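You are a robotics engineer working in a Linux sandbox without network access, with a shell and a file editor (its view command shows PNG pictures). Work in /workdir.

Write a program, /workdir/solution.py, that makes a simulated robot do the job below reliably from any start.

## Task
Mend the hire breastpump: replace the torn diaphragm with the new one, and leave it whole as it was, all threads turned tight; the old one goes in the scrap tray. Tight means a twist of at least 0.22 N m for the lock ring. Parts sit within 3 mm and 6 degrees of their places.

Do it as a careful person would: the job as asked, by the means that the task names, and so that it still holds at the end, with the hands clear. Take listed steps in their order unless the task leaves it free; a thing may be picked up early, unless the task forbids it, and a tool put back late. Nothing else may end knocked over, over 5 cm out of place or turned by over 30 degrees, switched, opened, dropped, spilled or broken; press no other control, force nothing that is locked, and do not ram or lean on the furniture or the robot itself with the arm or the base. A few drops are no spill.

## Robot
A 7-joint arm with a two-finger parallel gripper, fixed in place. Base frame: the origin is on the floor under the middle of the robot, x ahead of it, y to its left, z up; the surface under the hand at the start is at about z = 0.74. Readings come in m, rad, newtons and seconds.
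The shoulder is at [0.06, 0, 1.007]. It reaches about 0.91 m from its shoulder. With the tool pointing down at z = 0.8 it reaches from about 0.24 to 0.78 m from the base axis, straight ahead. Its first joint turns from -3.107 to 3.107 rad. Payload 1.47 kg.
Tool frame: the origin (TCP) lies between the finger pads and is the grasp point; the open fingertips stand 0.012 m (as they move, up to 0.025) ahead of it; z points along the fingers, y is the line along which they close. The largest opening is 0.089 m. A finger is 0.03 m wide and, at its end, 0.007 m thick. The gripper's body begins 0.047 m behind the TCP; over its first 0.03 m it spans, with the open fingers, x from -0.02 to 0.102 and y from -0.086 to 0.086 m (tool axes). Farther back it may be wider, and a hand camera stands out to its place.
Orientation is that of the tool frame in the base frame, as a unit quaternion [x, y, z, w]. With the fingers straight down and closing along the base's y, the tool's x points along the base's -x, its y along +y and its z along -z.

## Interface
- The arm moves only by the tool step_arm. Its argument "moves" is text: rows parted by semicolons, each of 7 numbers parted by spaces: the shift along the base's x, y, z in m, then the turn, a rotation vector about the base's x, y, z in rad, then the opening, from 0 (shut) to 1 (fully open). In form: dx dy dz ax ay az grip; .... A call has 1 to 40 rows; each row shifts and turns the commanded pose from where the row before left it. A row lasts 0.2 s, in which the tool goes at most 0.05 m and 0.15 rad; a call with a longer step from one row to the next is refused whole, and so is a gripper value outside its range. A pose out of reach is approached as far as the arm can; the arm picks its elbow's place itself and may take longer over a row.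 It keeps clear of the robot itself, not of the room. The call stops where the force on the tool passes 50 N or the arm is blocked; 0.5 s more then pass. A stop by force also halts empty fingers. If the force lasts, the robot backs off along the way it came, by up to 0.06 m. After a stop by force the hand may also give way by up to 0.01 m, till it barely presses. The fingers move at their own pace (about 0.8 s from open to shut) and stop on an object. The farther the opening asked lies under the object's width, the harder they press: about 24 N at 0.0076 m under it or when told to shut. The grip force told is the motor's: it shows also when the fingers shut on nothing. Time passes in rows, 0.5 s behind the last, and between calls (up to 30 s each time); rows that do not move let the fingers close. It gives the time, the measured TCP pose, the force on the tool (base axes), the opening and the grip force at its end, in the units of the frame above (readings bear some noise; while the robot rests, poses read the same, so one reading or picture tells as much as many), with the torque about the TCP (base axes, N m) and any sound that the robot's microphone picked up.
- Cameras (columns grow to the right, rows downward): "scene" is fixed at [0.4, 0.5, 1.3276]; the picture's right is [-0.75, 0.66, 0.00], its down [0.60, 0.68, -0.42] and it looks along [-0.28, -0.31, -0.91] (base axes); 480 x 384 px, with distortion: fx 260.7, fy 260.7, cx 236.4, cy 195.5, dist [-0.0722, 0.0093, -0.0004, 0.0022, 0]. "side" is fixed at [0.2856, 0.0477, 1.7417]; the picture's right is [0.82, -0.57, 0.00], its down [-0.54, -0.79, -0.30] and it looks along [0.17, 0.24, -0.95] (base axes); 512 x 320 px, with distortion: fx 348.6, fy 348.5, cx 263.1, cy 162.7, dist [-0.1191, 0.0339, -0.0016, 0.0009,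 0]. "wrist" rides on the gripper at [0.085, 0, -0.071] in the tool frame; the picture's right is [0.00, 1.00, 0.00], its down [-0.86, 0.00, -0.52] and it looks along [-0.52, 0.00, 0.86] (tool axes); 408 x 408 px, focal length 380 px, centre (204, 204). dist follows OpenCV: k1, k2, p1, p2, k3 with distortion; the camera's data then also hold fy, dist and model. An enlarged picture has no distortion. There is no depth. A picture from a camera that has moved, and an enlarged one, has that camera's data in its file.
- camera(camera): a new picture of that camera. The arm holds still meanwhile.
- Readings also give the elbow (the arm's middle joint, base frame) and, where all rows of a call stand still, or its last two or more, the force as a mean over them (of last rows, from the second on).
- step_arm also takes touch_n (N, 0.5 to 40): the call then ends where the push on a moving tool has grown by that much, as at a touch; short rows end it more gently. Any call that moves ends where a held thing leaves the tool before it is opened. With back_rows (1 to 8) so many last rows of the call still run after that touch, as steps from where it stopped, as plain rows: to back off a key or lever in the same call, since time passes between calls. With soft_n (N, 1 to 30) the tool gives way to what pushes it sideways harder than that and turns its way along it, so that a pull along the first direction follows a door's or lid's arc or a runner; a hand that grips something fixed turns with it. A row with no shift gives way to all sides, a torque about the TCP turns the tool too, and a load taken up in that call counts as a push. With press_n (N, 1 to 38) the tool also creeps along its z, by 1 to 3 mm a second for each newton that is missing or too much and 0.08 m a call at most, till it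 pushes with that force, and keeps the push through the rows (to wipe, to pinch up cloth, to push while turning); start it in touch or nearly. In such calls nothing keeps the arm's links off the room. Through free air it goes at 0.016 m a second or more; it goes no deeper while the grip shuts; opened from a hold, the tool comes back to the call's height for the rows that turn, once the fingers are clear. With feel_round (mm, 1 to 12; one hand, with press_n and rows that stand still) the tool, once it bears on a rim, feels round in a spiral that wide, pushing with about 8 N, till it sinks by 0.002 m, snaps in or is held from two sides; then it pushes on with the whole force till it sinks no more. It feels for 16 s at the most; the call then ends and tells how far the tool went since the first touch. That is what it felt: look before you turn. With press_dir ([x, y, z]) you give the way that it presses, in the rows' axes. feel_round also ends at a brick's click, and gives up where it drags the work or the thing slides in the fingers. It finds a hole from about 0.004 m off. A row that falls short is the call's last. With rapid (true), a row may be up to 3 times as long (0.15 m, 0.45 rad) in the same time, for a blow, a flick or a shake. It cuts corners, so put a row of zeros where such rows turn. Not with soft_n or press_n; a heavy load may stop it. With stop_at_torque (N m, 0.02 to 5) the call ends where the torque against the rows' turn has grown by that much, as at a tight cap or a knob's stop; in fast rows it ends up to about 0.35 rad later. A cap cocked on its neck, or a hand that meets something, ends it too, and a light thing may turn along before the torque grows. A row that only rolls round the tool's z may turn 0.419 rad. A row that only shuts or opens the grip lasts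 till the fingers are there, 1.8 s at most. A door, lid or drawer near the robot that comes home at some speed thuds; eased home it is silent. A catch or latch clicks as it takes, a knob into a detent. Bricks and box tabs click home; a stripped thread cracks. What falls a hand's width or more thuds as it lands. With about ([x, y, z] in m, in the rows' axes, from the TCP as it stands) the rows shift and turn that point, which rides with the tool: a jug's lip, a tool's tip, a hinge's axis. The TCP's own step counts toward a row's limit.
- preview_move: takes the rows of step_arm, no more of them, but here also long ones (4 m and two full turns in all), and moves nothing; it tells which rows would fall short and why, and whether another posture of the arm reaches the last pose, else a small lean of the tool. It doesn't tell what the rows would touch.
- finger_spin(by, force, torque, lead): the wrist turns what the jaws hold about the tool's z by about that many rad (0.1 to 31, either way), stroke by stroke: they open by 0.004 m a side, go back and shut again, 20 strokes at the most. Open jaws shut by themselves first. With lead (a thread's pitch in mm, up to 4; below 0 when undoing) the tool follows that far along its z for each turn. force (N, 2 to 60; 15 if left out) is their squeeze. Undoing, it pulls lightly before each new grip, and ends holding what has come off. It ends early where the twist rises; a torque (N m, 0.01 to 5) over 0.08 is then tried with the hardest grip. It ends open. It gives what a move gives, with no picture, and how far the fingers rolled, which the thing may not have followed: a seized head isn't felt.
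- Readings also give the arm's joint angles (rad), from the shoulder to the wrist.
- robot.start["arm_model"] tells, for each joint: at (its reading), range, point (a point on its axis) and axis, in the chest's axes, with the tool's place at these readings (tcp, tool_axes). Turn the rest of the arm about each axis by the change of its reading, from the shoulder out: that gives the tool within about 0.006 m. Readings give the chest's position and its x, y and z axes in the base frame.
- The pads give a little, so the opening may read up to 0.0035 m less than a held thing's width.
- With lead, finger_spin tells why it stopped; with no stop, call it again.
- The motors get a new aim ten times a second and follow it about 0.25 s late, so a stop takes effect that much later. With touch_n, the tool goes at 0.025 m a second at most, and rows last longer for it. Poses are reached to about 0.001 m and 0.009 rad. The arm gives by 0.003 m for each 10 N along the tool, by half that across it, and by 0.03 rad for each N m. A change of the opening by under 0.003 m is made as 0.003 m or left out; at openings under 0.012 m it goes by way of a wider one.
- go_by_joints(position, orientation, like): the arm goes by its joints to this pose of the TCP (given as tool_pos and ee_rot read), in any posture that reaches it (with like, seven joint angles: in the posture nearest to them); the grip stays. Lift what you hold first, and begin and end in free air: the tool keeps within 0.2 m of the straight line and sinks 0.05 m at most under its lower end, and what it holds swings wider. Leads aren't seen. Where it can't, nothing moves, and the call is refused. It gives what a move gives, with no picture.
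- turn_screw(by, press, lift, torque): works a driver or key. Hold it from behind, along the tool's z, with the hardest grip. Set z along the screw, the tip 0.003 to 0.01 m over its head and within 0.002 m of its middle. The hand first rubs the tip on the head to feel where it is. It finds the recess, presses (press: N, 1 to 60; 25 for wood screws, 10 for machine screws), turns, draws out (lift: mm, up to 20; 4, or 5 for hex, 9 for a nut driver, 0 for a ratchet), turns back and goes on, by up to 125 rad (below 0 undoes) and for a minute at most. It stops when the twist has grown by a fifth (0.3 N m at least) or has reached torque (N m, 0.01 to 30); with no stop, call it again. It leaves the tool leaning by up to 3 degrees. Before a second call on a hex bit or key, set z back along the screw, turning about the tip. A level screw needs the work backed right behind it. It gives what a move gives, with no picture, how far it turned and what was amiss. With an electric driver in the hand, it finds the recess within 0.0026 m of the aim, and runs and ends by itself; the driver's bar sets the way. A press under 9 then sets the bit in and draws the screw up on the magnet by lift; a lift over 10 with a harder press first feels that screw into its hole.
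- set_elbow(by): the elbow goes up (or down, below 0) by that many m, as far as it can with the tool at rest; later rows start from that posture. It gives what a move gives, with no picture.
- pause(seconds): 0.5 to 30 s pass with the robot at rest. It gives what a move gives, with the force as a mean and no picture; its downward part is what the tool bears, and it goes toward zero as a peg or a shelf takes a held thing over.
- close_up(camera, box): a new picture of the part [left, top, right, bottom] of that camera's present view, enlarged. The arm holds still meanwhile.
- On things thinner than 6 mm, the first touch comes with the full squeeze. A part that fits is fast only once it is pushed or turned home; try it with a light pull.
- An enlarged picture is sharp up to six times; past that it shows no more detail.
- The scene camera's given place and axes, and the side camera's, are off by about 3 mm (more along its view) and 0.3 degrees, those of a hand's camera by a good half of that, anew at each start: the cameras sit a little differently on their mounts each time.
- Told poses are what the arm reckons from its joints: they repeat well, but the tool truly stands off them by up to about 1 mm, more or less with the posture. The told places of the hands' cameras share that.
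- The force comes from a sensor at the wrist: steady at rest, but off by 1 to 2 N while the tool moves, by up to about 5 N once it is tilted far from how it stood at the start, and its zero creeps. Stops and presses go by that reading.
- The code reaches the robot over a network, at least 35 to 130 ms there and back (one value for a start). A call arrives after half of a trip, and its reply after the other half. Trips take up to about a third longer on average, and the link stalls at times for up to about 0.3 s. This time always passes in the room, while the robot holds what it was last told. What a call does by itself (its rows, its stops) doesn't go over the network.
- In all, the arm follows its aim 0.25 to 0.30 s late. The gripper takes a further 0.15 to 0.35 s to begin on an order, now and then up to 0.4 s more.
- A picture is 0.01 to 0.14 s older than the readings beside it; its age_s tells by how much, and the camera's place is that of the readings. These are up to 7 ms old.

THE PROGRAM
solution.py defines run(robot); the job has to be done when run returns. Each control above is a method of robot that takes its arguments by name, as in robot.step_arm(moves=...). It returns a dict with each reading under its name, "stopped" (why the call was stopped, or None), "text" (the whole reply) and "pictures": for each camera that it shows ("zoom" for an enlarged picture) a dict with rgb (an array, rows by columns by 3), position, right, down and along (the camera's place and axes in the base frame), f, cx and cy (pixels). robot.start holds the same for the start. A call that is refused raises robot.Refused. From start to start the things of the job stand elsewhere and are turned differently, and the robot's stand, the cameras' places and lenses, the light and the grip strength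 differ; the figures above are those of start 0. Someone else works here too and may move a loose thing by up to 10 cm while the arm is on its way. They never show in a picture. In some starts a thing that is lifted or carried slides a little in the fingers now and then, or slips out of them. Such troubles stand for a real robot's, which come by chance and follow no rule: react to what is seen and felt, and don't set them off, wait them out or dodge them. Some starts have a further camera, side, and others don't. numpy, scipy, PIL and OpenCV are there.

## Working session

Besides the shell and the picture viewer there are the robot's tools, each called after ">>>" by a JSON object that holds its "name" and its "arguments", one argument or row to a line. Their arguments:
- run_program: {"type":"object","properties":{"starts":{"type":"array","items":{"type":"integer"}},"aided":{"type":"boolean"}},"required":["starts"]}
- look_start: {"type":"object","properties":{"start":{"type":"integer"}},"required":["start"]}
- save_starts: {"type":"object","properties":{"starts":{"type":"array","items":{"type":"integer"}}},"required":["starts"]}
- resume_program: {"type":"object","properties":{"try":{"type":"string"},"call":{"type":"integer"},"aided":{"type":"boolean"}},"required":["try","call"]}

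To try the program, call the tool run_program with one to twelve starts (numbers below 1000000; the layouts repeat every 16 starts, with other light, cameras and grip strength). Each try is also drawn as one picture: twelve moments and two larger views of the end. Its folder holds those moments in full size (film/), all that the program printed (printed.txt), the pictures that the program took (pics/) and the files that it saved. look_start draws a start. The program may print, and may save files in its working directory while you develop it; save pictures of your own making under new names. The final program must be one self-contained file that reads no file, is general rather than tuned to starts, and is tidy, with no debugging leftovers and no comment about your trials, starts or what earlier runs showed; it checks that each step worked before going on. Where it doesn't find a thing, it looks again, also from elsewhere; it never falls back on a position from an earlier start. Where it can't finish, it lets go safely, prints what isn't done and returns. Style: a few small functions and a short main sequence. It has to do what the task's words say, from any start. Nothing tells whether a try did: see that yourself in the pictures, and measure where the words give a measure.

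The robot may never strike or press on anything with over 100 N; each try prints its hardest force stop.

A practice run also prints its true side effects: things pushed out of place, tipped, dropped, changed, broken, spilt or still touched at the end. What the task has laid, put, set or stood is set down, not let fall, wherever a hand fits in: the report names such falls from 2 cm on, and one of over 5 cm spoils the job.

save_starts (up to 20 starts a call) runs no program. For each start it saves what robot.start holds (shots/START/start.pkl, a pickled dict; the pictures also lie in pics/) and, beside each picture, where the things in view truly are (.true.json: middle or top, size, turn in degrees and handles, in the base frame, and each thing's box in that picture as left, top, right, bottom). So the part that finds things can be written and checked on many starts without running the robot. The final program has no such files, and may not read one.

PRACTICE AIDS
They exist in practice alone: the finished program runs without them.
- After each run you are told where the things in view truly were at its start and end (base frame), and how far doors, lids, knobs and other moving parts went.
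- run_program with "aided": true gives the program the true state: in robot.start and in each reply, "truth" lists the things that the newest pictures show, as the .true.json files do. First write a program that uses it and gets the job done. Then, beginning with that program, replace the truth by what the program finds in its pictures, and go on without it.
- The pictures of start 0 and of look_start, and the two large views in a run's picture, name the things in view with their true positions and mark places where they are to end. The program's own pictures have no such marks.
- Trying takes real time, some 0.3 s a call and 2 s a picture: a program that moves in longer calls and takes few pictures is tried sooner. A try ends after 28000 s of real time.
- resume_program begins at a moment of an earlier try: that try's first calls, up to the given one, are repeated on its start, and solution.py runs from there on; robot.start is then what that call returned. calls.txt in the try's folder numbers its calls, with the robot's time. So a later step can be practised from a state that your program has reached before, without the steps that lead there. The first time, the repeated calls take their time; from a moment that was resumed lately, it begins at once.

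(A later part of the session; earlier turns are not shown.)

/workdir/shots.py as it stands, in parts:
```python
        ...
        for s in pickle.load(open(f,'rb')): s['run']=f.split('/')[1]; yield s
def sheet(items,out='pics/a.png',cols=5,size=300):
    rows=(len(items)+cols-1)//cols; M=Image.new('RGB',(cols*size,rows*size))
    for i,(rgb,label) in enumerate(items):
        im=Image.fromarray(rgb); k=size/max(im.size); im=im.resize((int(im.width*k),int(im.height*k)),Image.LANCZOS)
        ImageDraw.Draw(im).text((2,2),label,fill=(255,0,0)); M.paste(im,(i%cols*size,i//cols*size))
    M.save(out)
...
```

>>> {"name": "run_program", "arguments": {
  "starts": [400,401,402,403,404,405,406,407,408,409,410,411],
  "aided": false
}}

```text
start 400: the program ran to its end; ended at 412 s after 183 calls; force stops 0; side effects: none; picture: runs/085_start400/film.png
truly, at the start (base frame, m): hire breastpump middle [0.267, 0.35, 0.782], turned -74.0 degrees; new diaphragm middle [0.32, 0.581, 0.754], turned -122.0 degrees; pump dome middle [0.279, 0.353, 0.843], turned -74.0 degrees; lock ring middle [0.279, 0.353, 0.824], turned -74.0 degrees; torn diaphragm middle [0.279, 0.353, 0.827], turned -74.0 degrees; scrap top [0.46, 0.206, 0.744], turned 72.0 degrees; scrap tray middle [0.46, 0.206, 0.754], turned 72.0 degrees; leaflet middle [0.635, 0.463, 0.873], turned -25.0 degrees
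truly, at the end (base frame, m): hire breastpump middle [0.267, 0.35, 0.782], turned -74.0 degrees; new diaphragm middle [0.278, 0.353, 0.827], turned -150.0 degrees; pump dome middle [0.277, 0.353, 0.843], turned -73.0 degrees; lock ring middle [0.278, 0.353, 0.824], turned -141.0 degrees; torn diaphragm middle [0.458, 0.206, 0.758], turned -107.0 degrees; scrap top [0.46, 0.207, 0.744], turned 72.0 degrees; scrap tray middle [0.46, 0.207, 0.754], turned 72.0 degrees; leaflet middle [0.635, 0.463, 0.873], turned -25.0 degrees
The pump is mended.

start 401: the program ran to its end; ended at 433 s after 199 calls; force stops 0; side effects: none; picture: runs/085_start401/film.png
truly, at the start (base frame, m): hire breastpump middle [0.337, 0.351, 0.782], turned -80.0 degrees; new diaphragm middle [0.138, 0.738, 0.754], turned -32.0 degrees; pump dome middle [0.348, 0.353, 0.843], turned -80.0 degrees; lock ring middle [0.348, 0.353, 0.824], turned -80.0 degrees; torn diaphragm middle [0.348, 0.353, 0.827], turned -80.0 degrees; scrap top [0.608, 0.24, 0.744], turned -45.0 degrees
truly, at the end (base frame, m): hire breastpump middle [0.337, 0.351, 0.782], turned -80.0 degrees; new diaphragm middle [0.349, 0.353, 0.827], turned -64.0 degrees; pump dome middle [0.349, 0.353, 0.843], turned -94.0 degrees; lock ring middle [0.348, 0.353, 0.824], turned -91.0 degrees; torn diaphragm middle [0.609, 0.241, 0.758], turned -114.0 degrees; scrap top [0.608, 0.24, 0.744], turned -45.0 degrees; leaflet middle [0.639, 0.507, 0.873], turned -44.0 degrees; scrap tray middle [0.608, 0.24, 0.754], turned -45.0 degrees
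The pump is mended.

start 402: the program ran to its end; ended at 420 s after 189 calls; force stops 0; side effects: none; picture: runs/085_start402/film.png
truly, at the start (base frame, m): hire breastpump middle [0.438, 0.241, 0.782], turned -17.0 degrees; new diaphragm middle [0.185, 0.479, 0.754], turned -67.0 degrees; pump dome middle [0.442, 0.253, 0.843], turned -17.0 degrees; lock ring middle [0.442, 0.253, 0.824], turned -17.0 degrees; torn diaphragm middle [0.442, 0.253, 0.827], turned -17.0 degrees; scrap top [0.714, 0.205, 0.744], turned -45.0 degrees; scrap tray middle [0.714, 0.205, 0.754], turned -45.0 degrees; leaflet middle [0.677, 0.529, 0.873], turned -47.0 degrees
truly, at the end (base frame, m): hire breastpump middle [0.438, 0.242, 0.782], turned -17.0 degrees; new diaphragm middle [0.441, 0.254, 0.827], turned -87.0 degrees; pump dome middle [0.441, 0.254, 0.843], turned -21.0 degrees; lock ring middle [0.441, 0.253, 0.824], turned -27.0 degrees; torn diaphragm middle [0.714, 0.204, 0.758], turned -43.0 degrees; scrap top [0.714, 0.205, 0.744], turned -45.0 degrees; scrap tray middle [0.714, 0.205, 0.754], turned -45.0 degrees; leaflet middle [0.677, 0.529, 0.873], turned -47.0 degrees
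The pump is mended.

start 403: the program ran to its end; ended at 413 s after 186 calls; force stops 0; side effects: none; picture: runs/085_start403/film.png
truly, at the start (base frame, m): hire breastpump middle [0.345, 0.097, 0.782], turned -80.0 degrees; new diaphragm middle [0.532, 0.05, 0.754], turned -98.0 degrees; pump dome middle [0.357, 0.099, 0.843], turned -80.0 degrees; lock ring middle [0.357, 0.099, 0.824], turned -80.0 degrees; torn diaphragm middle [0.357, 0.099, 0.827], turned -80.0 degrees; scrap top [0.55, -0.31, 0.744], turned -90.0 degrees; leaflet middle [0.687, -0.005, 0.873], turned -89.0 degrees
truly, at the end (base frame, m): hire breastpump middle [0.343, 0.097, 0.782], turned -80.0 degrees; new diaphragm middle [0.355, 0.099, 0.827], turned -16.0 degrees; pump dome middle [0.354, 0.098, 0.843], turned -82.0 degrees; lock ring middle [0.355, 0.099, 0.824], turned 76.0 degrees; torn diaphragm middle [0.549, -0.308, 0.758], turned -135.0 degrees; scrap top [0.55, -0.31, 0.744], turned -90.0 degrees; leaflet middle [0.687, -0.005, 0.873], turned -89.0 degrees
The pump is mended.

start 404: the program ran to its end; ended at 431 s after 182 calls; force stops 0; side effects: none; picture: runs/085_start404/film.png
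truly, at the start (base frame, m): hire breastpump middle [0.451, 0.474, 0.782], turned -43.0 degrees; new diaphragm middle [0.334, 0.605, 0.754], turned 147.0 degrees; pump dome middle [0.459, 0.482, 0.843], turned -43.0 degrees; lock ring middle [0.459, 0.482, 0.824], turned -43.0 degrees; torn diaphragm middle [0.459, 0.482, 0.827], turned -43.0 degrees; scrap top [0.75, 0.311, 0.744], turned -45.0 degrees
truly, at the end (base frame, m): hire breastpump middle [0.451, 0.474, 0.782], turned -44.0 degrees; new diaphragm middle [0.46, 0.482, 0.827], turned 40.0 degrees; pump dome middle [0.46, 0.482, 0.843], turned -44.0 degrees; lock ring middle [0.46, 0.482, 0.824], turned -55.0 degrees; torn diaphragm middle [0.756, 0.311, 0.758], turned -77.0 degrees; scrap top [0.75, 0.311, 0.744], turned -45.0 degrees; leaflet middle [0.755, 0.605, 0.873], turned -33.0 degrees; scrap tray middle [0.75, 0.311, 0.754], turned -45.0 degrees
The pump is mended.

start 405: the program ran to its end; ended at 434 s after 203 calls; force stops 0; side effects: none; picture: runs/085_start405/film.png
truly, at the start (base frame, m): hire breastpump middle [0.505, 0.099, 0.782], turned -134.0 degrees; new diaphragm middle [0.819, 0.355, 0.754], turned 142.0 degrees; pump dome middle [0.514, 0.09, 0.843], turned -134.0 degrees; lock ring middle [0.514, 0.09, 0.824], turned -134.0 degrees; torn diaphragm middle [0.514, 0.09, 0.827], turned -134.0 degrees; scrap top [0.65, -0.26, 0.744], turned -90.0 degrees; scrap tray middle [0.65, -0.26, 0.754], turned -90.0 degrees
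truly, at the end (base frame, m): hire breastpump middle [0.505, 0.098, 0.782], turned -135.0 degrees; new diaphragm middle [0.514, 0.09, 0.827], turned -168.0 degrees; pump dome middle [0.514, 0.09, 0.843], turned -133.0 degrees; lock ring middle [0.513, 0.09, 0.824], turned -141.0 degrees; torn diaphragm middle [0.65, -0.261, 0.758], turned -174.0 degrees; scrap top [0.65, -0.26, 0.744], turned -90.0 degrees; leaflet middle [0.874, -0.033, 0.873], turned -80.0 degrees
The pump is mended.

start 406: the program ran to its end; ended at 426 s after 185 calls; force stops 0; side effects: none; picture: runs/085_start406/film.png
truly, at the start (base frame, m): hire breastpump middle [0.412, 0.397, 0.782], turned -19.0 degrees; new diaphragm middle [0.287, 0.692, 0.754], turned -91.0 degrees; pump dome middle [0.416, 0.409, 0.843], turned -19.0 degrees; lock ring middle [0.416, 0.409, 0.824], turned -19.0 degrees; torn diaphragm middle [0.416, 0.409, 0.827], turned -19.0 degrees; scrap top [0.679, 0.311, 0.744], turned -45.0 degrees
truly, at the end (base frame, m): hire breastpump middle [0.412, 0.398, 0.782], turned -19.0 degrees; new diaphragm middle [0.415, 0.41, 0.827], turned -113.0 degrees; pump dome middle [0.416, 0.409, 0.843], turned -22.0 degrees; lock ring middle [0.416, 0.409, 0.824], turned 19.0 degrees; torn diaphragm middle [0.68, 0.311, 0.758], turned -48.0 degrees; scrap top [0.679, 0.311, 0.744], turned -45.0 degrees; leaflet middle [0.657, 0.633, 0.873], turned -55.0 degrees; scrap tray middle [0.679, 0.311, 0.754], turned -45.0 degrees
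The pump is mended.

start 407: the program ran to its end; ended at 425 s after 183 calls; force stops 0; side effects: none; picture: runs/085_start407/film.png
truly, at the start (base frame, m): hire breastpump middle [0.44, 0.005, 0.782], turned -33.0 degrees; new diaphragm middle [0.729, 0.263, 0.754], turned -160.0 degrees; pump dome middle [0.446, 0.015, 0.843], turned -33.0 degrees; lock ring middle [0.446, 0.015, 0.824], turned -33.0 degrees; torn diaphragm middle [0.446, 0.015, 0.827], turned -33.0 degrees; scrap top [0.55, -0.36, 0.744], turned -90.0 degrees; leaflet middle [0.769, -0.142, 0.873], turned -102.0 degrees
truly, at the end (base frame, m): hire breastpump middle [0.439, 0.004, 0.782], turned -33.0 degrees; new diaphragm middle [0.446, 0.014, 0.827], turned -176.0 degrees; pump dome middle [0.446, 0.014, 0.843], turned -25.0 degrees; lock ring middle [0.446, 0.014, 0.824], turned -38.0 degrees; torn diaphragm middle [0.55, -0.361, 0.758], turned -77.0 degrees; scrap top [0.55, -0.36, 0.744], turned -90.0 degrees; leaflet middle [0.769, -0.142, 0.873], turned -102.0 degrees
The pump is mended.

start 408: the program ran to its end; ended at 421 s after 187 calls; force stops 0; side effects: none; picture: runs/085_start408/film.png
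truly, at the start (base frame, m): hire breastpump middle [0.476, 0.207, 0.782], turned -54.0 degrees; new diaphragm middle [0.278, 0.381, 0.754], turned 11.0 degrees; pump dome middle [0.486, 0.214, 0.843], turned -54.0 degrees; lock ring middle [0.486, 0.214, 0.824], turned -54.0 degrees; torn diaphragm middle [0.486, 0.214, 0.827], turned -54.0 degrees; scrap top [0.714, 0.134, 0.744], turned -45.0 degrees; leaflet middle [0.744, 0.394, 0.873], turned -40.0 degrees; scrap tray middle [0.714, 0.134, 0.754], turned -45.0 degrees
truly, at the end (base frame, m): hire breastpump middle [0.476, 0.206, 0.782], turned -54.0 degrees; new diaphragm middle [0.486, 0.214, 0.827], turned -48.0 degrees; pump dome middle [0.486, 0.214, 0.843], turned -52.0 degrees; lock ring middle [0.486, 0.213, 0.824], turned -106.0 degrees; torn diaphragm middle [0.713, 0.132, 0.758], turned -72.0 degrees; scrap top [0.714, 0.134, 0.744], turned -45.0 degrees; leaflet middle [0.744, 0.394, 0.873], turned -40.0 degrees; scrap tray middle [0.714, 0.134, 0.754], turned -45.0 degrees
The pump is mended.

start 409: the program ran to its end; ended at 460 s after 200 calls; force stops 0; side effects: none; picture: runs/085_start409/film.png
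truly, at the start (base frame, m): hire breastpump middle [0.364, 0.21, 0.782], turned -35.0 degrees; new diaphragm middle [0.304, 0.441, 0.754], turned 43.0 degrees; pump dome middle [0.371, 0.22, 0.843], turned -35.0 degrees; lock ring middle [0.371, 0.22, 0.824], turned -35.0 degrees; torn diaphragm middle [0.371, 0.22, 0.827], turned -35.0 degrees; scrap top [0.679, 0.17, 0.744], turned -45.0 degrees; leaflet middle [0.587, 0.514, 0.873], turned -60.0 degrees; scrap tray middle [0.679, 0.17, 0.754], turned -45.0 degrees
truly, at the end (base frame, m): hire breastpump middle [0.363, 0.211, 0.782], turned -35.0 degrees; new diaphragm middle [0.37, 0.221, 0.827], turned -6.0 degrees; pump dome middle [0.369, 0.221, 0.843], turned 47.0 degrees; lock ring middle [0.37, 0.221, 0.824], turned -48.0 degrees; torn diaphragm middle [0.679, 0.171, 0.758], turned -46.0 degrees; scrap top [0.68, 0.17, 0.744], turned -45.0 degrees; leaflet middle [0.587, 0.514, 0.873], turned -60.0 degrees; scrap tray middle [0.68, 0.17, 0.754], turned -45.0 degrees
The pump is mended.

start 410: the program ran to its end; ended at 426 s after 185 calls; force stops 0; side effects: none; picture: runs/085_start410/film.png
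truly, at the start (base frame, m): hire breastpump middle [0.478, 0.221, 0.782], turned -21.0 degrees; new diaphragm middle [0.343, 0.395, 0.754], turned -33.0 degrees; pump dome middle [0.482, 0.233, 0.843], turned -21.0 degrees; lock ring middle [0.482, 0.233, 0.824], turned -21.0 degrees; torn diaphragm middle [0.482, 0.233, 0.827], turned -21.0 degrees; scrap top [0.75, 0.17, 0.744], turned -45.0 degrees
truly, at the end (base frame, m): hire breastpump middle [0.478, 0.221, 0.782], turned -21.0 degrees; new diaphragm middle [0.482, 0.232, 0.827], turned -48.0 degrees; pump dome middle [0.482, 0.232, 0.843], turned -21.0 degrees; lock ring middle [0.482, 0.232, 0.824], turned -32.0 degrees; torn diaphragm middle [0.75, 0.17, 0.758], turned -41.0 degrees; scrap top [0.75, 0.17, 0.744], turned -45.0 degrees; leaflet middle [0.603, 0.535, 0.873], turned -42.0 degrees; scrap tray middle [0.75, 0.17, 0.754], turned -45.0 degrees
The pump is mended.

start 411: the program ran to its end; ended at 407 s after 179 calls; force stops 0; side effects: none; picture: runs/085_start411/film.png
truly, at the start (base frame, m): hire breastpump middle [0.438, 0.317, 0.782], turned 10.0 degrees; new diaphragm middle [0.381, 0.577, 0.754], turned -101.0 degrees; pump dome middle [0.436, 0.328, 0.843], turned 10.0 degrees; lock ring middle [0.436, 0.328, 0.824], turned 10.0 degrees; torn diaphragm middle [0.436, 0.328, 0.827], turned 10.0 degrees; scrap top [0.714, 0.205, 0.744], turned -45.0 degrees
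truly, at the end (base frame, m): hire breastpump middle [0.437, 0.316, 0.782], turned 10.0 degrees; new diaphragm middle [0.435, 0.327, 0.827], turned -34.0 degrees; pump dome middle [0.436, 0.326, 0.843], turned 7.0 degrees; lock ring middle [0.435, 0.327, 0.824], turned 166.0 degrees; torn diaphragm middle [0.714, 0.204, 0.758], turned -13.0 degrees; scrap top [0.715, 0.205, 0.744], turned -45.0 degrees; leaflet middle [0.674, 0.51, 0.873], turned -43.0 degrees; scrap tray middle [0.715, 0.205, 0.754], turned -45.0 degrees
The pump is mended.
```

```bash
cd /workdir; cmp solution.py solution_085.py && ls runs/085_start409 && tail -22 runs/085_start409/calls.txt | cut -c1-220
```

```text
calls.txt
film
film.png
pics
printed.txt
solution.py
179 381.6 s step_arm
180 384.0 s step_arm
181 384.1 s camera
182 385.4 s step_arm
183 386.2 s step_arm
184 386.2 s camera
185 387.3 s step_arm
186 387.4 s camera
187 388.3 s step_arm
188 391.1 s step_arm
189 393.1 s step_arm
190 442.8 s finger_spin
191 444.0 s step_arm
192 446.0 s step_arm
193 449.0 s step_arm
194 449.1 s camera
195 452.3 s step_arm
196 452.4 s camera
197 458.1 s step_arm
198 458.9 s step_arm
199 458.9 s camera
200 460.4 s step_arm
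```

View /workdir/runs/085_start409/film.png

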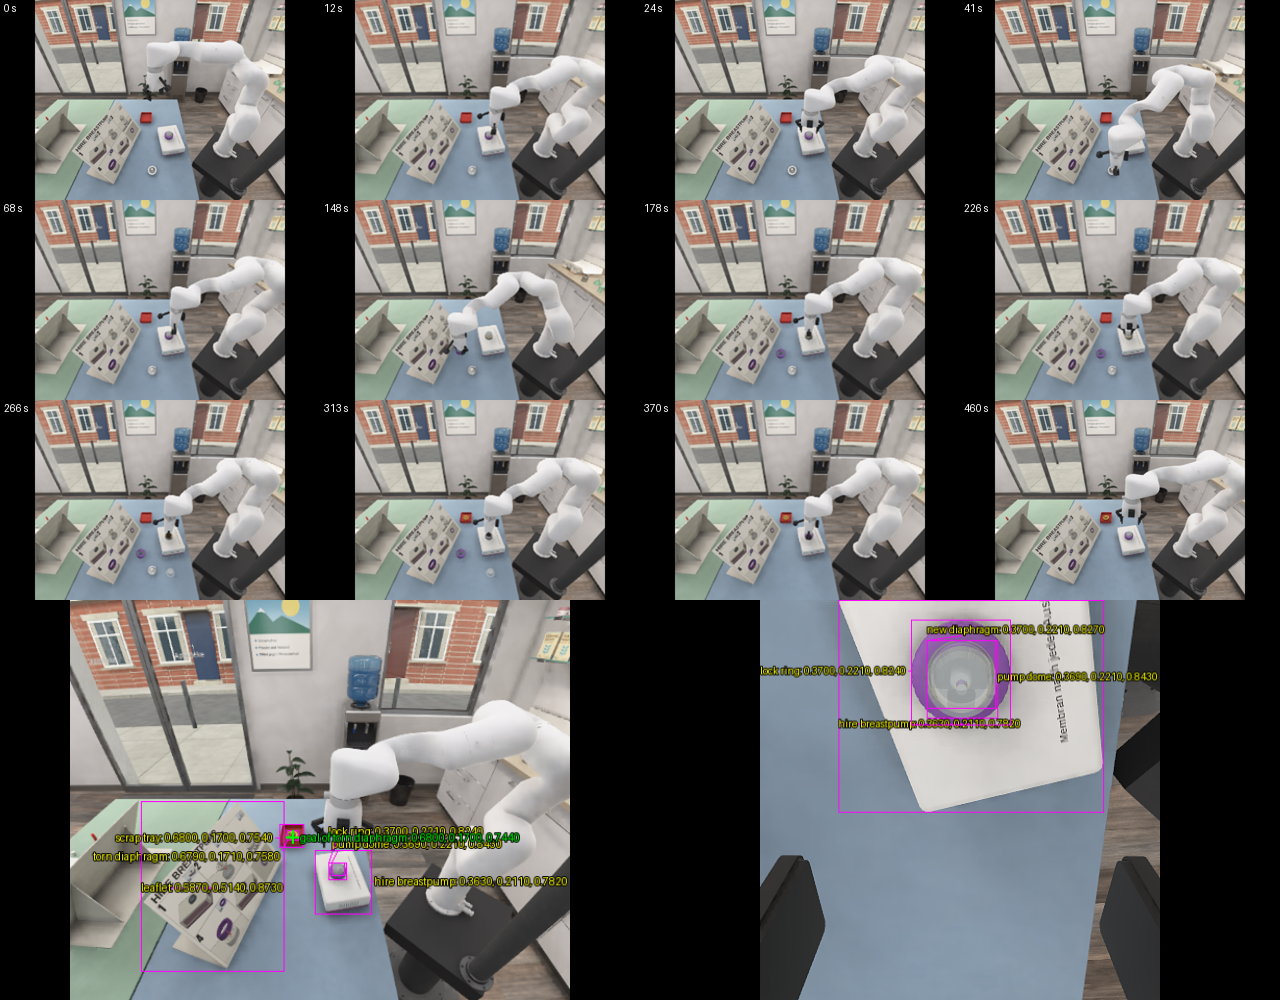

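>>> {"name": "run_program", "arguments": {
  "starts": [412,413,414,415,416,417,418,419],
  "aided": false
}}

```text
start 412: the program ran to its end; ended at 420 s after 186 calls; force stops 0; side effects: none; picture: runs/086_start412/film.png
truly, at the start (base frame, m): hire breastpump middle [0.551, 0.359, 0.782], turned -9.0 degrees; new diaphragm middle [0.431, 0.517, 0.754], turned 98.0 degrees; pump dome middle [0.553, 0.371, 0.843], turned -9.0 degrees; lock ring middle [0.553, 0.371, 0.824], turned -9.0 degrees; torn diaphragm middle [0.553, 0.371, 0.827], turned -9.0 degrees; scrap top [0.82, 0.24, 0.744], turned -45.0 degrees
truly, at the end (base frame, m): hire breastpump middle [0.551, 0.358, 0.782], turned -9.0 degrees; new diaphragm middle [0.553, 0.371, 0.827], turned 81.0 degrees; pump dome middle [0.552, 0.371, 0.843], turned -9.0 degrees; lock ring middle [0.553, 0.37, 0.824], turned -20.0 degrees; torn diaphragm middle [0.819, 0.239, 0.758], turned -94.0 degrees; scrap top [0.821, 0.24, 0.744], turned -45.0 degrees; leaflet middle [0.737, 0.572, 0.873], turned -49.0 degrees; scrap tray middle [0.821, 0.24, 0.754], turned -45.0 degrees
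The pump is mended.

start 413: the program ran to its end; ended at 395 s after 180 calls; force stops 0; side effects: none; picture: runs/086_start413/film.png
truly, at the start (base frame, m): hire breastpump middle [0.448, 0.42, 0.782], turned -26.0 degrees; new diaphragm middle [0.318, 0.564, 0.754], turned -171.0 degrees; pump dome middle [0.454, 0.43, 0.843], turned -26.0 degrees; lock ring middle [0.454, 0.43, 0.824], turned -26.0 degrees; torn diaphragm middle [0.454, 0.43, 0.827], turned -26.0 degrees; scrap top [0.714, 0.276, 0.744], turned -45.0 degrees
truly, at the end (base frame, m): hire breastpump middle [0.449, 0.419, 0.782], turned -26.0 degrees; new diaphragm middle [0.454, 0.429, 0.827], turned 57.0 degrees; pump dome middle [0.455, 0.429, 0.843], turned -31.0 degrees; lock ring middle [0.454, 0.43, 0.824], turned 163.0 degrees; torn diaphragm middle [0.713, 0.274, 0.758], turned -50.0 degrees; scrap top [0.715, 0.276, 0.744], turned -45.0 degrees; leaflet middle [0.63, 0.623, 0.873], turned -43.0 degrees; scrap tray middle [0.715, 0.276, 0.754], turned -45.0 degrees
The pump is mended.

start 414: the program ran to its end; ended at 403 s after 184 calls; force stops 0; side effects: none; picture: runs/086_start414/film.png
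truly, at the start (base frame, m): hire breastpump middle [0.543, 0.245, 0.782], turned -2.0 degrees; new diaphragm middle [0.414, 0.471, 0.754], turned 132.0 degrees; pump dome middle [0.543, 0.257, 0.843], turned -2.0 degrees; lock ring middle [0.543, 0.257, 0.824], turned -2.0 degrees; torn diaphragm middle [0.543, 0.257, 0.827], turned -2.0 degrees; scrap top [0.82, 0.17, 0.744], turned -45.0 degrees
truly, at the end (base frame, m): hire breastpump middle [0.543, 0.245, 0.782], turned -3.0 degrees; new diaphragm middle [0.544, 0.257, 0.827], turned 105.0 degrees; pump dome middle [0.544, 0.257, 0.843], turned -3.0 degrees; lock ring middle [0.543, 0.257, 0.824], turned 152.0 degrees; torn diaphragm middle [0.821, 0.169, 0.758], turned -18.0 degrees; scrap top [0.821, 0.17, 0.744], turned -45.0 degrees; leaflet middle [0.774, 0.511, 0.873], turned -44.0 degrees; scrap tray middle [0.821, 0.17, 0.754], turned -45.0 degrees
The pump is mended.

start 415: the program ran to its end; ended at 628 s after 271 calls; force stops 0; side effects: none; picture: runs/086_start415/film.png
truly, at the start (base frame, m): hire breastpump middle [0.44, 0.285, 0.782], turned -54.0 degrees; new diaphragm middle [0.304, 0.493, 0.754], turned 69.0 degrees; pump dome middle [0.45, 0.292, 0.843], turned -54.0 degrees; lock ring middle [0.45, 0.292, 0.824], turned -54.0 degrees; torn diaphragm middle [0.45, 0.292, 0.827], turned -54.0 degrees; scrap top [0.785, 0.205, 0.744], turned -45.0 degrees
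truly, at the end (base frame, m): hire breastpump middle [0.44, 0.285, 0.782], turned -54.0 degrees; new diaphragm middle [0.45, 0.293, 0.827], turned 21.0 degrees; pump dome middle [0.45, 0.293, 0.843], turned 26.0 degrees; lock ring middle [0.45, 0.293, 0.824], turned 55.0 degrees; torn diaphragm middle [0.783, 0.206, 0.758], turned -77.0 degrees; scrap top [0.786, 0.205, 0.744], turned -45.0 degrees; leaflet middle [0.729, 0.542, 0.873], turned -54.0 degrees; scrap tray middle [0.786, 0.205, 0.754], turned -45.0 degrees
The pump is mended.

start 416: the program ran to its end; ended at 418 s after 182 calls; force stops 0; side effects: none; picture: runs/086_start416/film.png
truly, at the start (base frame, m): hire breastpump middle [0.267, 0.35, 0.782], turned -74.0 degrees; new diaphragm middle [0.32, 0.581, 0.754], turned -122.0 degrees; pump dome middle [0.279, 0.353, 0.843], turned -74.0 degrees; lock ring middle [0.279, 0.353, 0.824], turned -74.0 degrees; torn diaphragm middle [0.279, 0.353, 0.827], turned -74.0 degrees; scrap top [0.46, 0.206, 0.744], turned 72.0 degrees
truly, at the end (base frame, m): hire breastpump middle [0.269, 0.35, 0.782], turned -74.0 degrees; new diaphragm middle [0.281, 0.352, 0.827], turned -56.0 degrees; pump dome middle [0.281, 0.353, 0.843], turned -43.0 degrees; lock ring middle [0.28, 0.353, 0.824], turned -75.0 degrees; torn diaphragm middle [0.462, 0.207, 0.758], turned -113.0 degrees; scrap top [0.46, 0.206, 0.744], turned 72.0 degrees; scrap tray middle [0.46, 0.206, 0.754], turned 72.0 degrees; leaflet middle [0.635, 0.463, 0.873], turned -25.0 degrees
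The pump is mended.

start 417: the program ran to its end; ended at 435 s after 192 calls; force stops 0; side effects: none; picture: runs/086_start417/film.png
truly, at the start (base frame, m): hire breastpump middle [0.337, 0.351, 0.782], turned -80.0 degrees; new diaphragm middle [0.138, 0.738, 0.754], turned -32.0 degrees; pump dome middle [0.348, 0.353, 0.843], turned -80.0 degrees; lock ring middle [0.348, 0.353, 0.824], turned -80.0 degrees; torn diaphragm middle [0.348, 0.353, 0.827], turned -80.0 degrees; scrap top [0.608, 0.24, 0.744], turned -45.0 degrees; scrap tray middle [0.608, 0.24, 0.754], turned -45.0 degrees; leaflet middle [0.638, 0.507, 0.873], turned -44.0 degrees
truly, at the end (base frame, m): hire breastpump middle [0.337, 0.351, 0.782], turned -80.0 degrees; new diaphragm middle [0.348, 0.352, 0.827], turned -9.0 degrees; pump dome middle [0.348, 0.352, 0.843], turned -74.0 degrees; lock ring middle [0.348, 0.353, 0.824], turned -86.0 degrees; torn diaphragm middle [0.608, 0.24, 0.758], turned -108.0 degrees; scrap top [0.609, 0.241, 0.744], turned -45.0 degrees; leaflet middle [0.638, 0.507, 0.873], turned -44.0 degrees; scrap tray middle [0.609, 0.241, 0.754], turned -45.0 degrees
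The pump is mended.

start 418: the program ran to its end; ended at 574 s after 254 calls; force stops 0; side effects: none; picture: runs/086_start418/film.png
truly, at the start (base frame, m): hire breastpump middle [0.438, 0.241, 0.782], turned -17.0 degrees; new diaphragm middle [0.186, 0.479, 0.754], turned -67.0 degrees; pump dome middle [0.442, 0.252, 0.843], turned -17.0 degrees; lock ring middle [0.442, 0.253, 0.824], turned -17.0 degrees; torn diaphragm middle [0.442, 0.252, 0.827], turned -17.0 degrees; scrap top [0.714, 0.205, 0.744], turned -45.0 degrees; leaflet middle [0.677, 0.529, 0.873], turned -47.0 degrees; scrap tray middle [0.714, 0.205, 0.754], turned -45.0 degrees
truly, at the end (base frame, m): hire breastpump middle [0.438, 0.241, 0.782], turned -17.0 degrees; new diaphragm middle [0.442, 0.253, 0.827], turned -123.0 degrees; pump dome middle [0.441, 0.253, 0.843], turned 22.0 degrees; lock ring middle [0.441, 0.253, 0.824], turned -31.0 degrees; torn diaphragm middle [0.714, 0.205, 0.758], turned -26.0 degrees; scrap top [0.714, 0.205, 0.744], turned -45.0 degrees; scrap tray middle [0.714, 0.205, 0.754], turned -45.0 degrees; leaflet middle [0.677, 0.529, 0.873], turned -47.0 degrees
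The pump is mended.

start 419: the program ran to its end; ended at 415 s after 182 calls; force stops 0; side effects: none; picture: runs/086_start419/film.png
truly, at the start (base frame, m): hire breastpump middle [0.345, 0.097, 0.782], turned -80.0 degrees; new diaphragm middle [0.532, 0.05, 0.754], turned -98.0 degrees; pump dome middle [0.357, 0.099, 0.843], turned -80.0 degrees; lock ring middle [0.357, 0.099, 0.824], turned -80.0 degrees; torn diaphragm middle [0.357, 0.099, 0.827], turned -80.0 degrees; scrap top [0.55, -0.31, 0.744], turned -90.0 degrees
truly, at the end (base frame, m): hire breastpump middle [0.345, 0.095, 0.782], turned -80.0 degrees; new diaphragm middle [0.356, 0.097, 0.827], turned 56.0 degrees; pump dome middle [0.357, 0.097, 0.843], turned -81.0 degrees; lock ring middle [0.357, 0.097, 0.824], turned 91.0 degrees; torn diaphragm middle [0.55, -0.312, 0.758], turned -136.0 degrees; scrap top [0.55, -0.311, 0.744], turned -90.0 degrees; leaflet middle [0.687, -0.005, 0.873], turned -89.0 degrees
The pump is mended.
```

```bash
cd /workdir && cat > cs <<'E'
#!/usr/bin/env python3
# cs RUNGLOB : call pattern (s step, c camera, J joints, F spin)
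import glob,sys,re
for f in sorted(glob.glob('runs/%s/calls.txt'%sys.argv[1])):
    s=''.join({'step_arm':'s','camera':'c','go_by_joints':'J','finger_spin':' F '}.get(l.split()[-1],'?') for l in open(f) if l[0].isdigit())
    print(f.split('/')[1][9:],re.sub(r's+',lambda m:str(len(m.group())),s))
E
chmod +x cs; ./cs '08[56]*'
```

```text
400 c1Jc3c1c1c1cc1Jc3ccc2Jc3c3c1c3 F 3cc5c3c1c10c1c3c5c3c1c6c5c1c4c1c6c7c3c1c5c5c3c1c5cc8c2c1c3 F 3c1c1c1
401 c1Jc3c1c1c1cc1Jc3cc2JJc3c3c1c3 F 3cc5c3c1c10c1c3c5c3c1c6c5c1c4c1c6c7c3c1c2c2Jc3c1c1c5c5c3c1c5cc8c2c1c3 F 3c1c2c1
402 c1Jc3c1c1c1cc1Jc3cc2JJc3c3c1c3 F 3cc5c3c1c10c1c3c5c3c1c6c5c1c4c1c6c5c3c1c5c5c3c1c5cc16c2c1c3 F 3c1c1c1
403 c1Jc3c1c1c1cc1Jc3cc2Jc3c3c1c3 F 4cc5c3c1c9c1c3c5c3c1c6c5c1c4c1c6c7c3c1c5c5c3c1c5cc11c2c1c3 F 3c1c2c1
404 cJc3c1c1c1cc1Jc3cc2Jc3c3c1c3 F 3cc5c3c1c10c1c3c5c4c1c6c7c1c4c1c6c5c3c1c5c5c3c1c5cc8c2c1c3 F 3c1c1c1
405 c1JJc3c1c1c1cc1Jc3ccc2JJc3c3c1c3 F 3cc5c3c1c10c1c3c5c3c1c6c5c1c4c1c6c7c2J2c1c5c5c3c1c5cc24c2c1c3 F 3c1c1c1
406 cJc3c1c1c1cc1Jc3cc2Jc3c3c1c3 F 3cc5c3c1c10c1c3c5c4c1c6c5c1c4c1c6c7c3c1c5c5c3c1c5cc11c2c1c3 F 3c1c1c1
407 c1Jc3c1c1c1cc1Jc3cc2JJc3c3c1c3 F 3cc5c3c1c10c1c3c5c3c1c6c5c1c4c1c6c7c3c1c5c5c3c1c5cc8c2c1c3 F 3c1c1c1
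408 c1JcJc3c1c1c1cc1Jc3cc2JJc3c3c1c3 F 3cc5c3c1c9c1c3c5c3c1c6c5c1c4c1c6c7c3c1c5c5c3c1c5cc11c2c1c3 F 3c1c1c1
409 cJc3c1c1c1cc1Jc3cc2JJc3c3c1c3 F 3cc5c3c1c10c14c1c3c5c3c1c6c5c1c4c1c6c5c3c1c5c5c3c1c5cc12c2c1c3 F 3c1c2c1
410 cJccJc3c1c1c1cc1Jc3cc2Jc3c3c1c3 F 3cc5c3c1c10c1c3c5c4c1c6c5c1c4c1c6c8c3c1c5c5c3c1c5cc7c2c1c3 F 3c1c1c1
411 cJc3c1c1c1cc1Jc3cc2Jc3c3c1c3 F 3cc5c3c1c9c1c3c5c3c1c6c5c1c4c1c6c7c3c1c5c5c3c1c5cc7c2c1c3 F 3c1c1c1
412 cJc3c1c1c1cc1Jc3cc2Jc3c3c1c3 F 3cc5c3c1c10c1c3c5c4c1c6c7c1c4c1c6c5c3c1c5c5c3c1c5cc12c2c1c3 F 3c1c1c1
413 cJc3c1c1c1cc1Jc3cc2Jc3c3c1c3 F 3cc5c3c1c10c1c3c5c4c1c6c5c1c4c1c6c5c3c1c5c5c3c1c5cc8c2c1c3 F 3c1c1c1
414 cJJc3c1c1c1cc1Jc3ccc2Jc3c3c1c3 F 3cc5c3c1c10c1c3c5c4c1c6c7c1c4c1c6c5c3c1c5c5c3c1c5cc7c2c1c3 F 4c1c1c1
415 c1Jc3c1c1c1cc1Jc3cc2JJc3c3c1c3 F 3cc5c3J1c1c10c13c11c10c11c11c13c1c3c5c4c1c6c5c1c4c1c6c6c7c3c1c5c5c3c1c5cc11c2c1c3 F 3c1c1c1
416 c1Jc3c1c1c1cc1Jc3cc2Jc3c3c1c3 F 3cc5c3c1c9c1c3c5c3c1c6c5c1c4c1c6c5c3c3c1c5c5c3c1c5cc7c2c1c3 F 3c1c1c1
417 c1Jc3c1c1c1cc1Jc3cc2Jc3cc2JJc3c3c1c3 F 3cc5c3c1c10c1c3c5c3c1c6c5c1c4c1c6c5c2J2c1c5c5c3c1c5cc8c2c1c3 F 3c1c1c1
418 cJc3c1c1c1cc1Jc3cc2JJc3c3c1c3 F 3cc5c3c1c10c12c14c13c1c3c5c3c1c6c5c1c4c1c7c2Jc3c1c1c6c5c3c1c5c5c3c1c5cc20c2c1c3 F 3c1c1c1
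419 cJc3c1c1c1cc1Jc3cc2Jc3c3c1c3 F 3cc5c3c1c10c1c3c5c3c1c6c5c1c4c1c5J2c7c3c1c5c5c3c1c5cc7c2c1c3 F 3c1c1c1
```

```bash
cd /workdir; python3 - <<'E'
import glob,cv2,numpy as np
def pics(r): return sorted(p for p in glob.glob('runs/%s/pics/*.png'%r))
for r in ('085_start401','086_start415','086_start418'):
    P=pics(r); print(r,len(P),[p.split('/')[-1][:-4] for p in P[:5]], P[-1].split('/')[-1])
E
```

```text
085_start401 54 ['000_scene', '000_side', '000_wrist', '001_scene', '004_wrist'] 225_wrist.png
086_start415 56 ['000_scene', '000_side', '000_wrist', '001_scene', '005_wrist'] 307_wrist.png
086_start418 57 ['000_scene', '000_side', '000_wrist', '001_scene', '003_wrist'] 287_wrist.png
```

```bash
cd /workdir && cat > ps.py <<'E'
# ps.py RUN:FROM:TO ... : sheet of the wrist pictures of camera calls FROM..TO (call numbers) -> pics/a.png
import glob,cv2,numpy as np,sys
rows=[]
for a in sys.argv[1:]:
    r,lo,hi=a.split(':')
    calls=[int(l.split()[0]) for l in open('runs/%s/calls.txt'%r) if l.strip().endswith('camera')]
    P=[p for p in sorted(glob.glob('runs/%s/pics/*.png'%r)) if '/000_' not in p]
    assert len(P)==len(calls),(len(P),len(calls))
    for n,p in zip(calls,P):
        if int(lo)<=n<=int(hi):
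            im=cv2.resize(cv2.imread(p),(230,230),interpolation=cv2.INTER_AREA); cv2.putText(im,'%s #%d'%(r[9:],n),(3,14),0,.5,(0,0,255),1); rows.append(im)
while len(rows)%6: rows.append(rows[0]*0)
cv2.imwrite('pics/a.png',np.vstack([np.hstack(rows[i:i+6]) for i in range(0,len(rows),6)]))
E
for r in 085_start401 086_start415 086_start418; do grep camera runs/$r/calls.txt | awk '{printf $1" "}'; echo; done
```

```text
1 4 8 10 12 14 15 18 22 23 28 32 36 38 46 47 53 57 59 70 72 76 82 86 88 95 101 103 108 110 117 125 129 131 134 138 142 144 146 152 158 162 164 170 171 180 183 185 193 195 198 
1 4 8 10 12 14 15 18 22 23 28 32 36 38 46 47 53 59 61 72 86 98 109 121 133 147 149 153 159 164 166 173 179 181 186 188 195 202 210 214 216 222 228 232 234 240 241 253 256 258 266 268 270 
1 3 7 9 11 13 14 17 21 22 27 31 35 37 45 46 52 56 58 69 82 97 111 113 117 123 127 129 136 142 144 149 151 159 163 167 169 171 178 184 188 190 196 202 206 208 214 215 236 239 241 249 251 253 
```

```bash
cd /workdir && python3 ps.py 085_start401:129:144 086_start418:149:171 086_start415:72:133 086_start415:147:149 086_start415:188:210
```

```text
(no output)
```

View /workdir/pics/a.png

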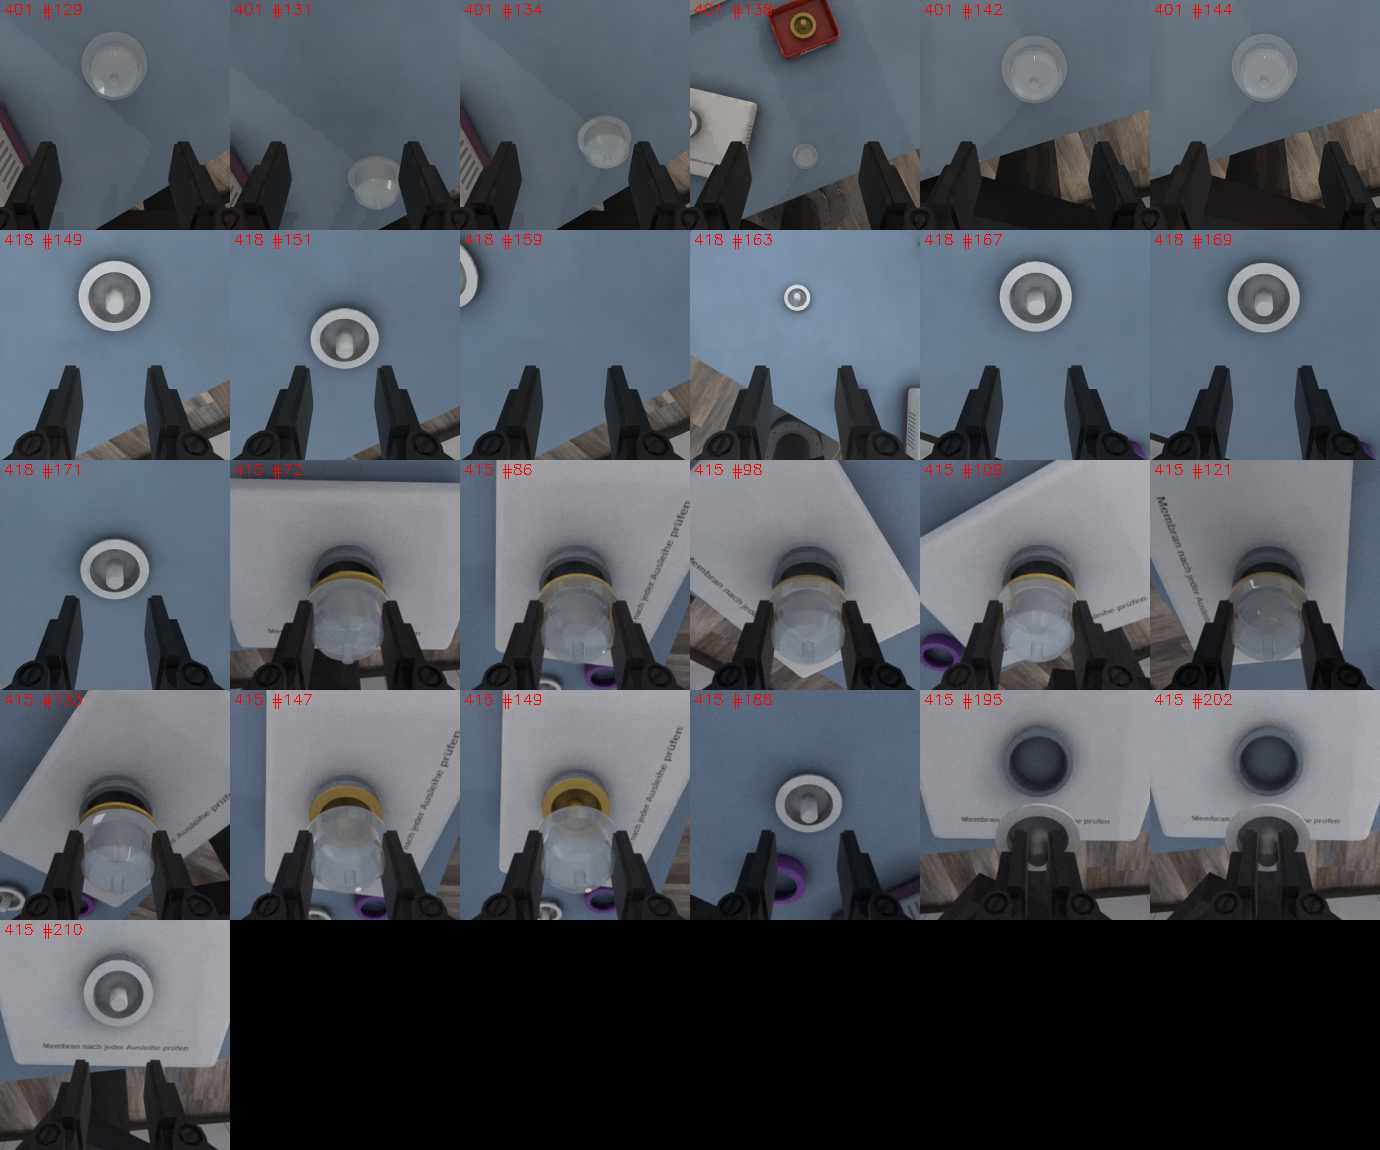

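```bash
cd /workdir; cat rpeel.py; sed -n 60,67p runs/086_start415/calls.txt; sed -n 57,64p runs/086_start418/calls.txt; cat spy.py | head -60; ./mk rpeel.py
```

```text
def run(robot):
    bench=Bench(Arm(robot)); arm=bench.arm; arm.opening=DOME.width-0.009; arm.holding=True
    bench.places[DOME]=at(arm.pos,DOME_SEAT)
    try: peel(bench)
    except (Failed,Dropped) as e: print(repr(e))
    print(' | '.join('z%.3f t%d/%d'%(s['T']['torn diaphragm']['centre'][2],s['T']['pump dome']['tilt'],s['T']['torn diaphragm']['tilt']) for s in robot.shots if s['n']))
60 157.1 s step_arm
61 157.2 s camera
62 158.1 s step_arm
63 160.9 s step_arm
64 162.2 s step_arm
65 163.6 s step_arm
66 171.6 s step_arm
67 175.1 s step_arm
57 159.6 s step_arm
58 159.6 s camera
59 160.7 s step_arm
60 163.2 s step_arm
61 164.6 s step_arm
62 166.0 s step_arm
63 174.0 s step_arm
64 177.6 s step_arm

# ---- development wrapper
import pickle as _pk
class Spy:
    def __init__(s,robot):
        s.robot=robot; s.start=robot.start; s.Refused=robot.Refused; s.T={}; s.n=0; s.shots=[]; s.log=[]; s.last=robot.start; s.tag=''; s.note('start',{},robot.start)
    def note(s,name,k,r):
        if 'tool_pos' in r: s.last=r
        L=s.last; ch=[]
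        for t in r.get('truth') or []:
            if 'centre' not in t: continue
            o=s.T.get(t['name']); s.T[t['name']]=t
            if o is None or np.linalg.norm(np.subtract(o['centre'],t['centre']))>0.0012 or abs(o['tilt']-t['tilt'])>1:
                rel=Rotation.from_quat(L['ee_rot']).inv().apply(np.subtract(t['centre'],L['tool_pos']))
                ch.append('%s %s tilt%d yaw%d'%(t['name'],t['centre'],t['tilt'],t['yaw'])+(' rel%s'%np.round(rel*1000,1) if np.linalg.norm(rel)<0.04 else ''))
        kk={a:b for a,b in k.items() if a not in('moves','position','orientation','like')}
        extra=[l for l in r['text'].split('\n') if l.split(':')[0] not in s.start and not l.startswith(('joints allow','mean f','taken','stopped'))] if name not in ('close_up',) else []
        s.log.append('%d %s%s '%(s.n,name,kk or '')+('t%.0f %s F%s w%.4f/%.0f j%s'%(L['time'],L['tool_pos'],str(L['contact_force'])+('T%s'%L['wrist_torque'] if np.linalg.norm(L['contact_force'])>2 else ''),L['gripper_width'],L['grip_force'],np.round(L['joint angles'],1)[[0,2,6]]) if 'tool_pos' in r else '')+(' STOP:'+r['stopped'][:110] if r['stopped'] else '')+(' %s'%extra if extra else '')+''.join('\n        '+c for c in ch))
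        for c,p in r['pictures'].items(): s.shots.append(dict(n=s.n,cam=c,tag=s.tag,pic=dict(p),T=dict(s.T),pos=L['tool_pos'],rot=L['ee_rot'],w=L['gripper_width']))
    def __getattr__(s,name):
        def f(**k):
            s.n+=1
            try: r=getattr(s.robot,name)(**k)
            except s.Refused as e:
                s.log.append('%d %s REFUSED %s'%(s.n,name,e)); raise
            s.note(name,k,r); return r
        return f
_run=run
def run(robot):
    spy=Spy(robot)
    try: _run(spy)
    finally:
        open('log.txt','w').write('\n'.join(spy.log)); _pk.dump(spy.shots,open('shots.pkl','wb'))
```

>>> {"name": "resume_program", "arguments": {
  "try": "086_start415",
  "call": 64,
  "aided": true
}}

```text
start 415: the program ran to its end; ended at 182 s after 6 calls; force stops 0; side effects: none; picture: runs/087_start415/film.png
truly, at the start (base frame, m): hire breastpump middle [0.44, 0.285, 0.782], turned -54.0 degrees; new diaphragm middle [0.304, 0.493, 0.754], turned 69.0 degrees; pump dome middle [0.45, 0.292, 0.843], turned -54.0 degrees; lock ring middle [0.45, 0.292, 0.824], turned -54.0 degrees; torn diaphragm middle [0.45, 0.292, 0.827], turned -54.0 degrees; scrap top [0.785, 0.205, 0.744], turned -45.0 degrees
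truly, at the end (base frame, m): hire breastpump middle [0.44, 0.285, 0.782], turned -54.0 degrees; new diaphragm middle [0.304, 0.493, 0.754], turned 69.0 degrees; pump dome middle [0.448, 0.297, 0.844], turned -66.0 degrees; lock ring middle [0.268, 0.402, 0.748], turned 101.0 degrees; torn diaphragm middle [0.449, 0.292, 0.828], turned -59.0 degrees; scrap top [0.785, 0.205, 0.744], turned -45.0 degrees; leaflet middle [0.729, 0.542, 0.873], turned -54.0 degrees; scrap tray middle [0.785, 0.205, 0.754], turned -45.0 degrees
Dropped('a part has slipped from the fingers')
```

```bash
cd /workdir && ./lf '087*' | grep -v 'hire b' | sed -e 's/ yaw[-0-9]*//' | head -75 | cut -c1-110
```

```text
0 start t162 [.4485,.2918,.8562] F[-.3,.9,.5] w.0399/20
  new d [.304,.493,.754] tilt0
  pump dome [.45,.292,.843] tilt0 rel[ 1.3  .8 13.2]
  lock ring [.268,.402,.748] tilt0
  torn d [.45,.292,.827] tilt0 rel[ 1.3  .9 29.2]
  scrap tray [.785,.205,.754] tilt0
  leaflet [.729,.542,.873] tilt0
## peel 
1  t164 [.4493,.2903,.8563] F[-5.2,6.8,2.1]T[.1,.11,-.05] w.0399/20
  pump dome [.45,.291,.844] tilt0 rel[ 1.  -.  12.3]
  torn d [.451,.291,.828] tilt0 rel[ 1.8  .7 28.3]
2  t172 [.45,.2891,.8634] F[-3.0,5.2,1.4]T[.06,.04,-.01] w.0399/20
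  pump dome [.451,.29,.851] tilt0 rel[ 1.3 -.  12.4]
  torn d [.451,.29,.831] tilt9 rel[ 1.3  .1 32.4]
3  t175 [.4511,.2872,.8703] F[-1.7,2.9,.9]T[-.04,.02,-.01] w.0399/20
  pump dome [.452,.288,.858] tilt0 rel[ 1.2 -.  12.3]
  torn d [.452,.289,.834] tilt17 rel[ 1.8 -.7 36.3]
4  t177 [.4572,.2936,.8708] F[-.7,-.4,4.5]T[.05,.06,.01] w.0393/10
  pump dome [.457,.293,.844] tilt2 rel[-.5  .4 26.8]
  torn d [.45,.292,.827] tilt0
5  t180 [.4486,.2874,.8792] F[5.4,4.3,9.7]T[.08,-.15,-.03] w.0353/17
  pump dome [.45,.29,.85] tilt19 rel[ 2.  -1.2 29.3]
6  t182 [.4475,.2928,.8792] F[-.2,.4,.2] w.0257/0 STOP:stopped in row 5: the held thing left the toolne
  pump dome [.448,.297,.844] tilt0 rel[ 3.  -3.2 35.2]
```

```bash
cd /workdir && ./mk
```

```text
(no output)
```

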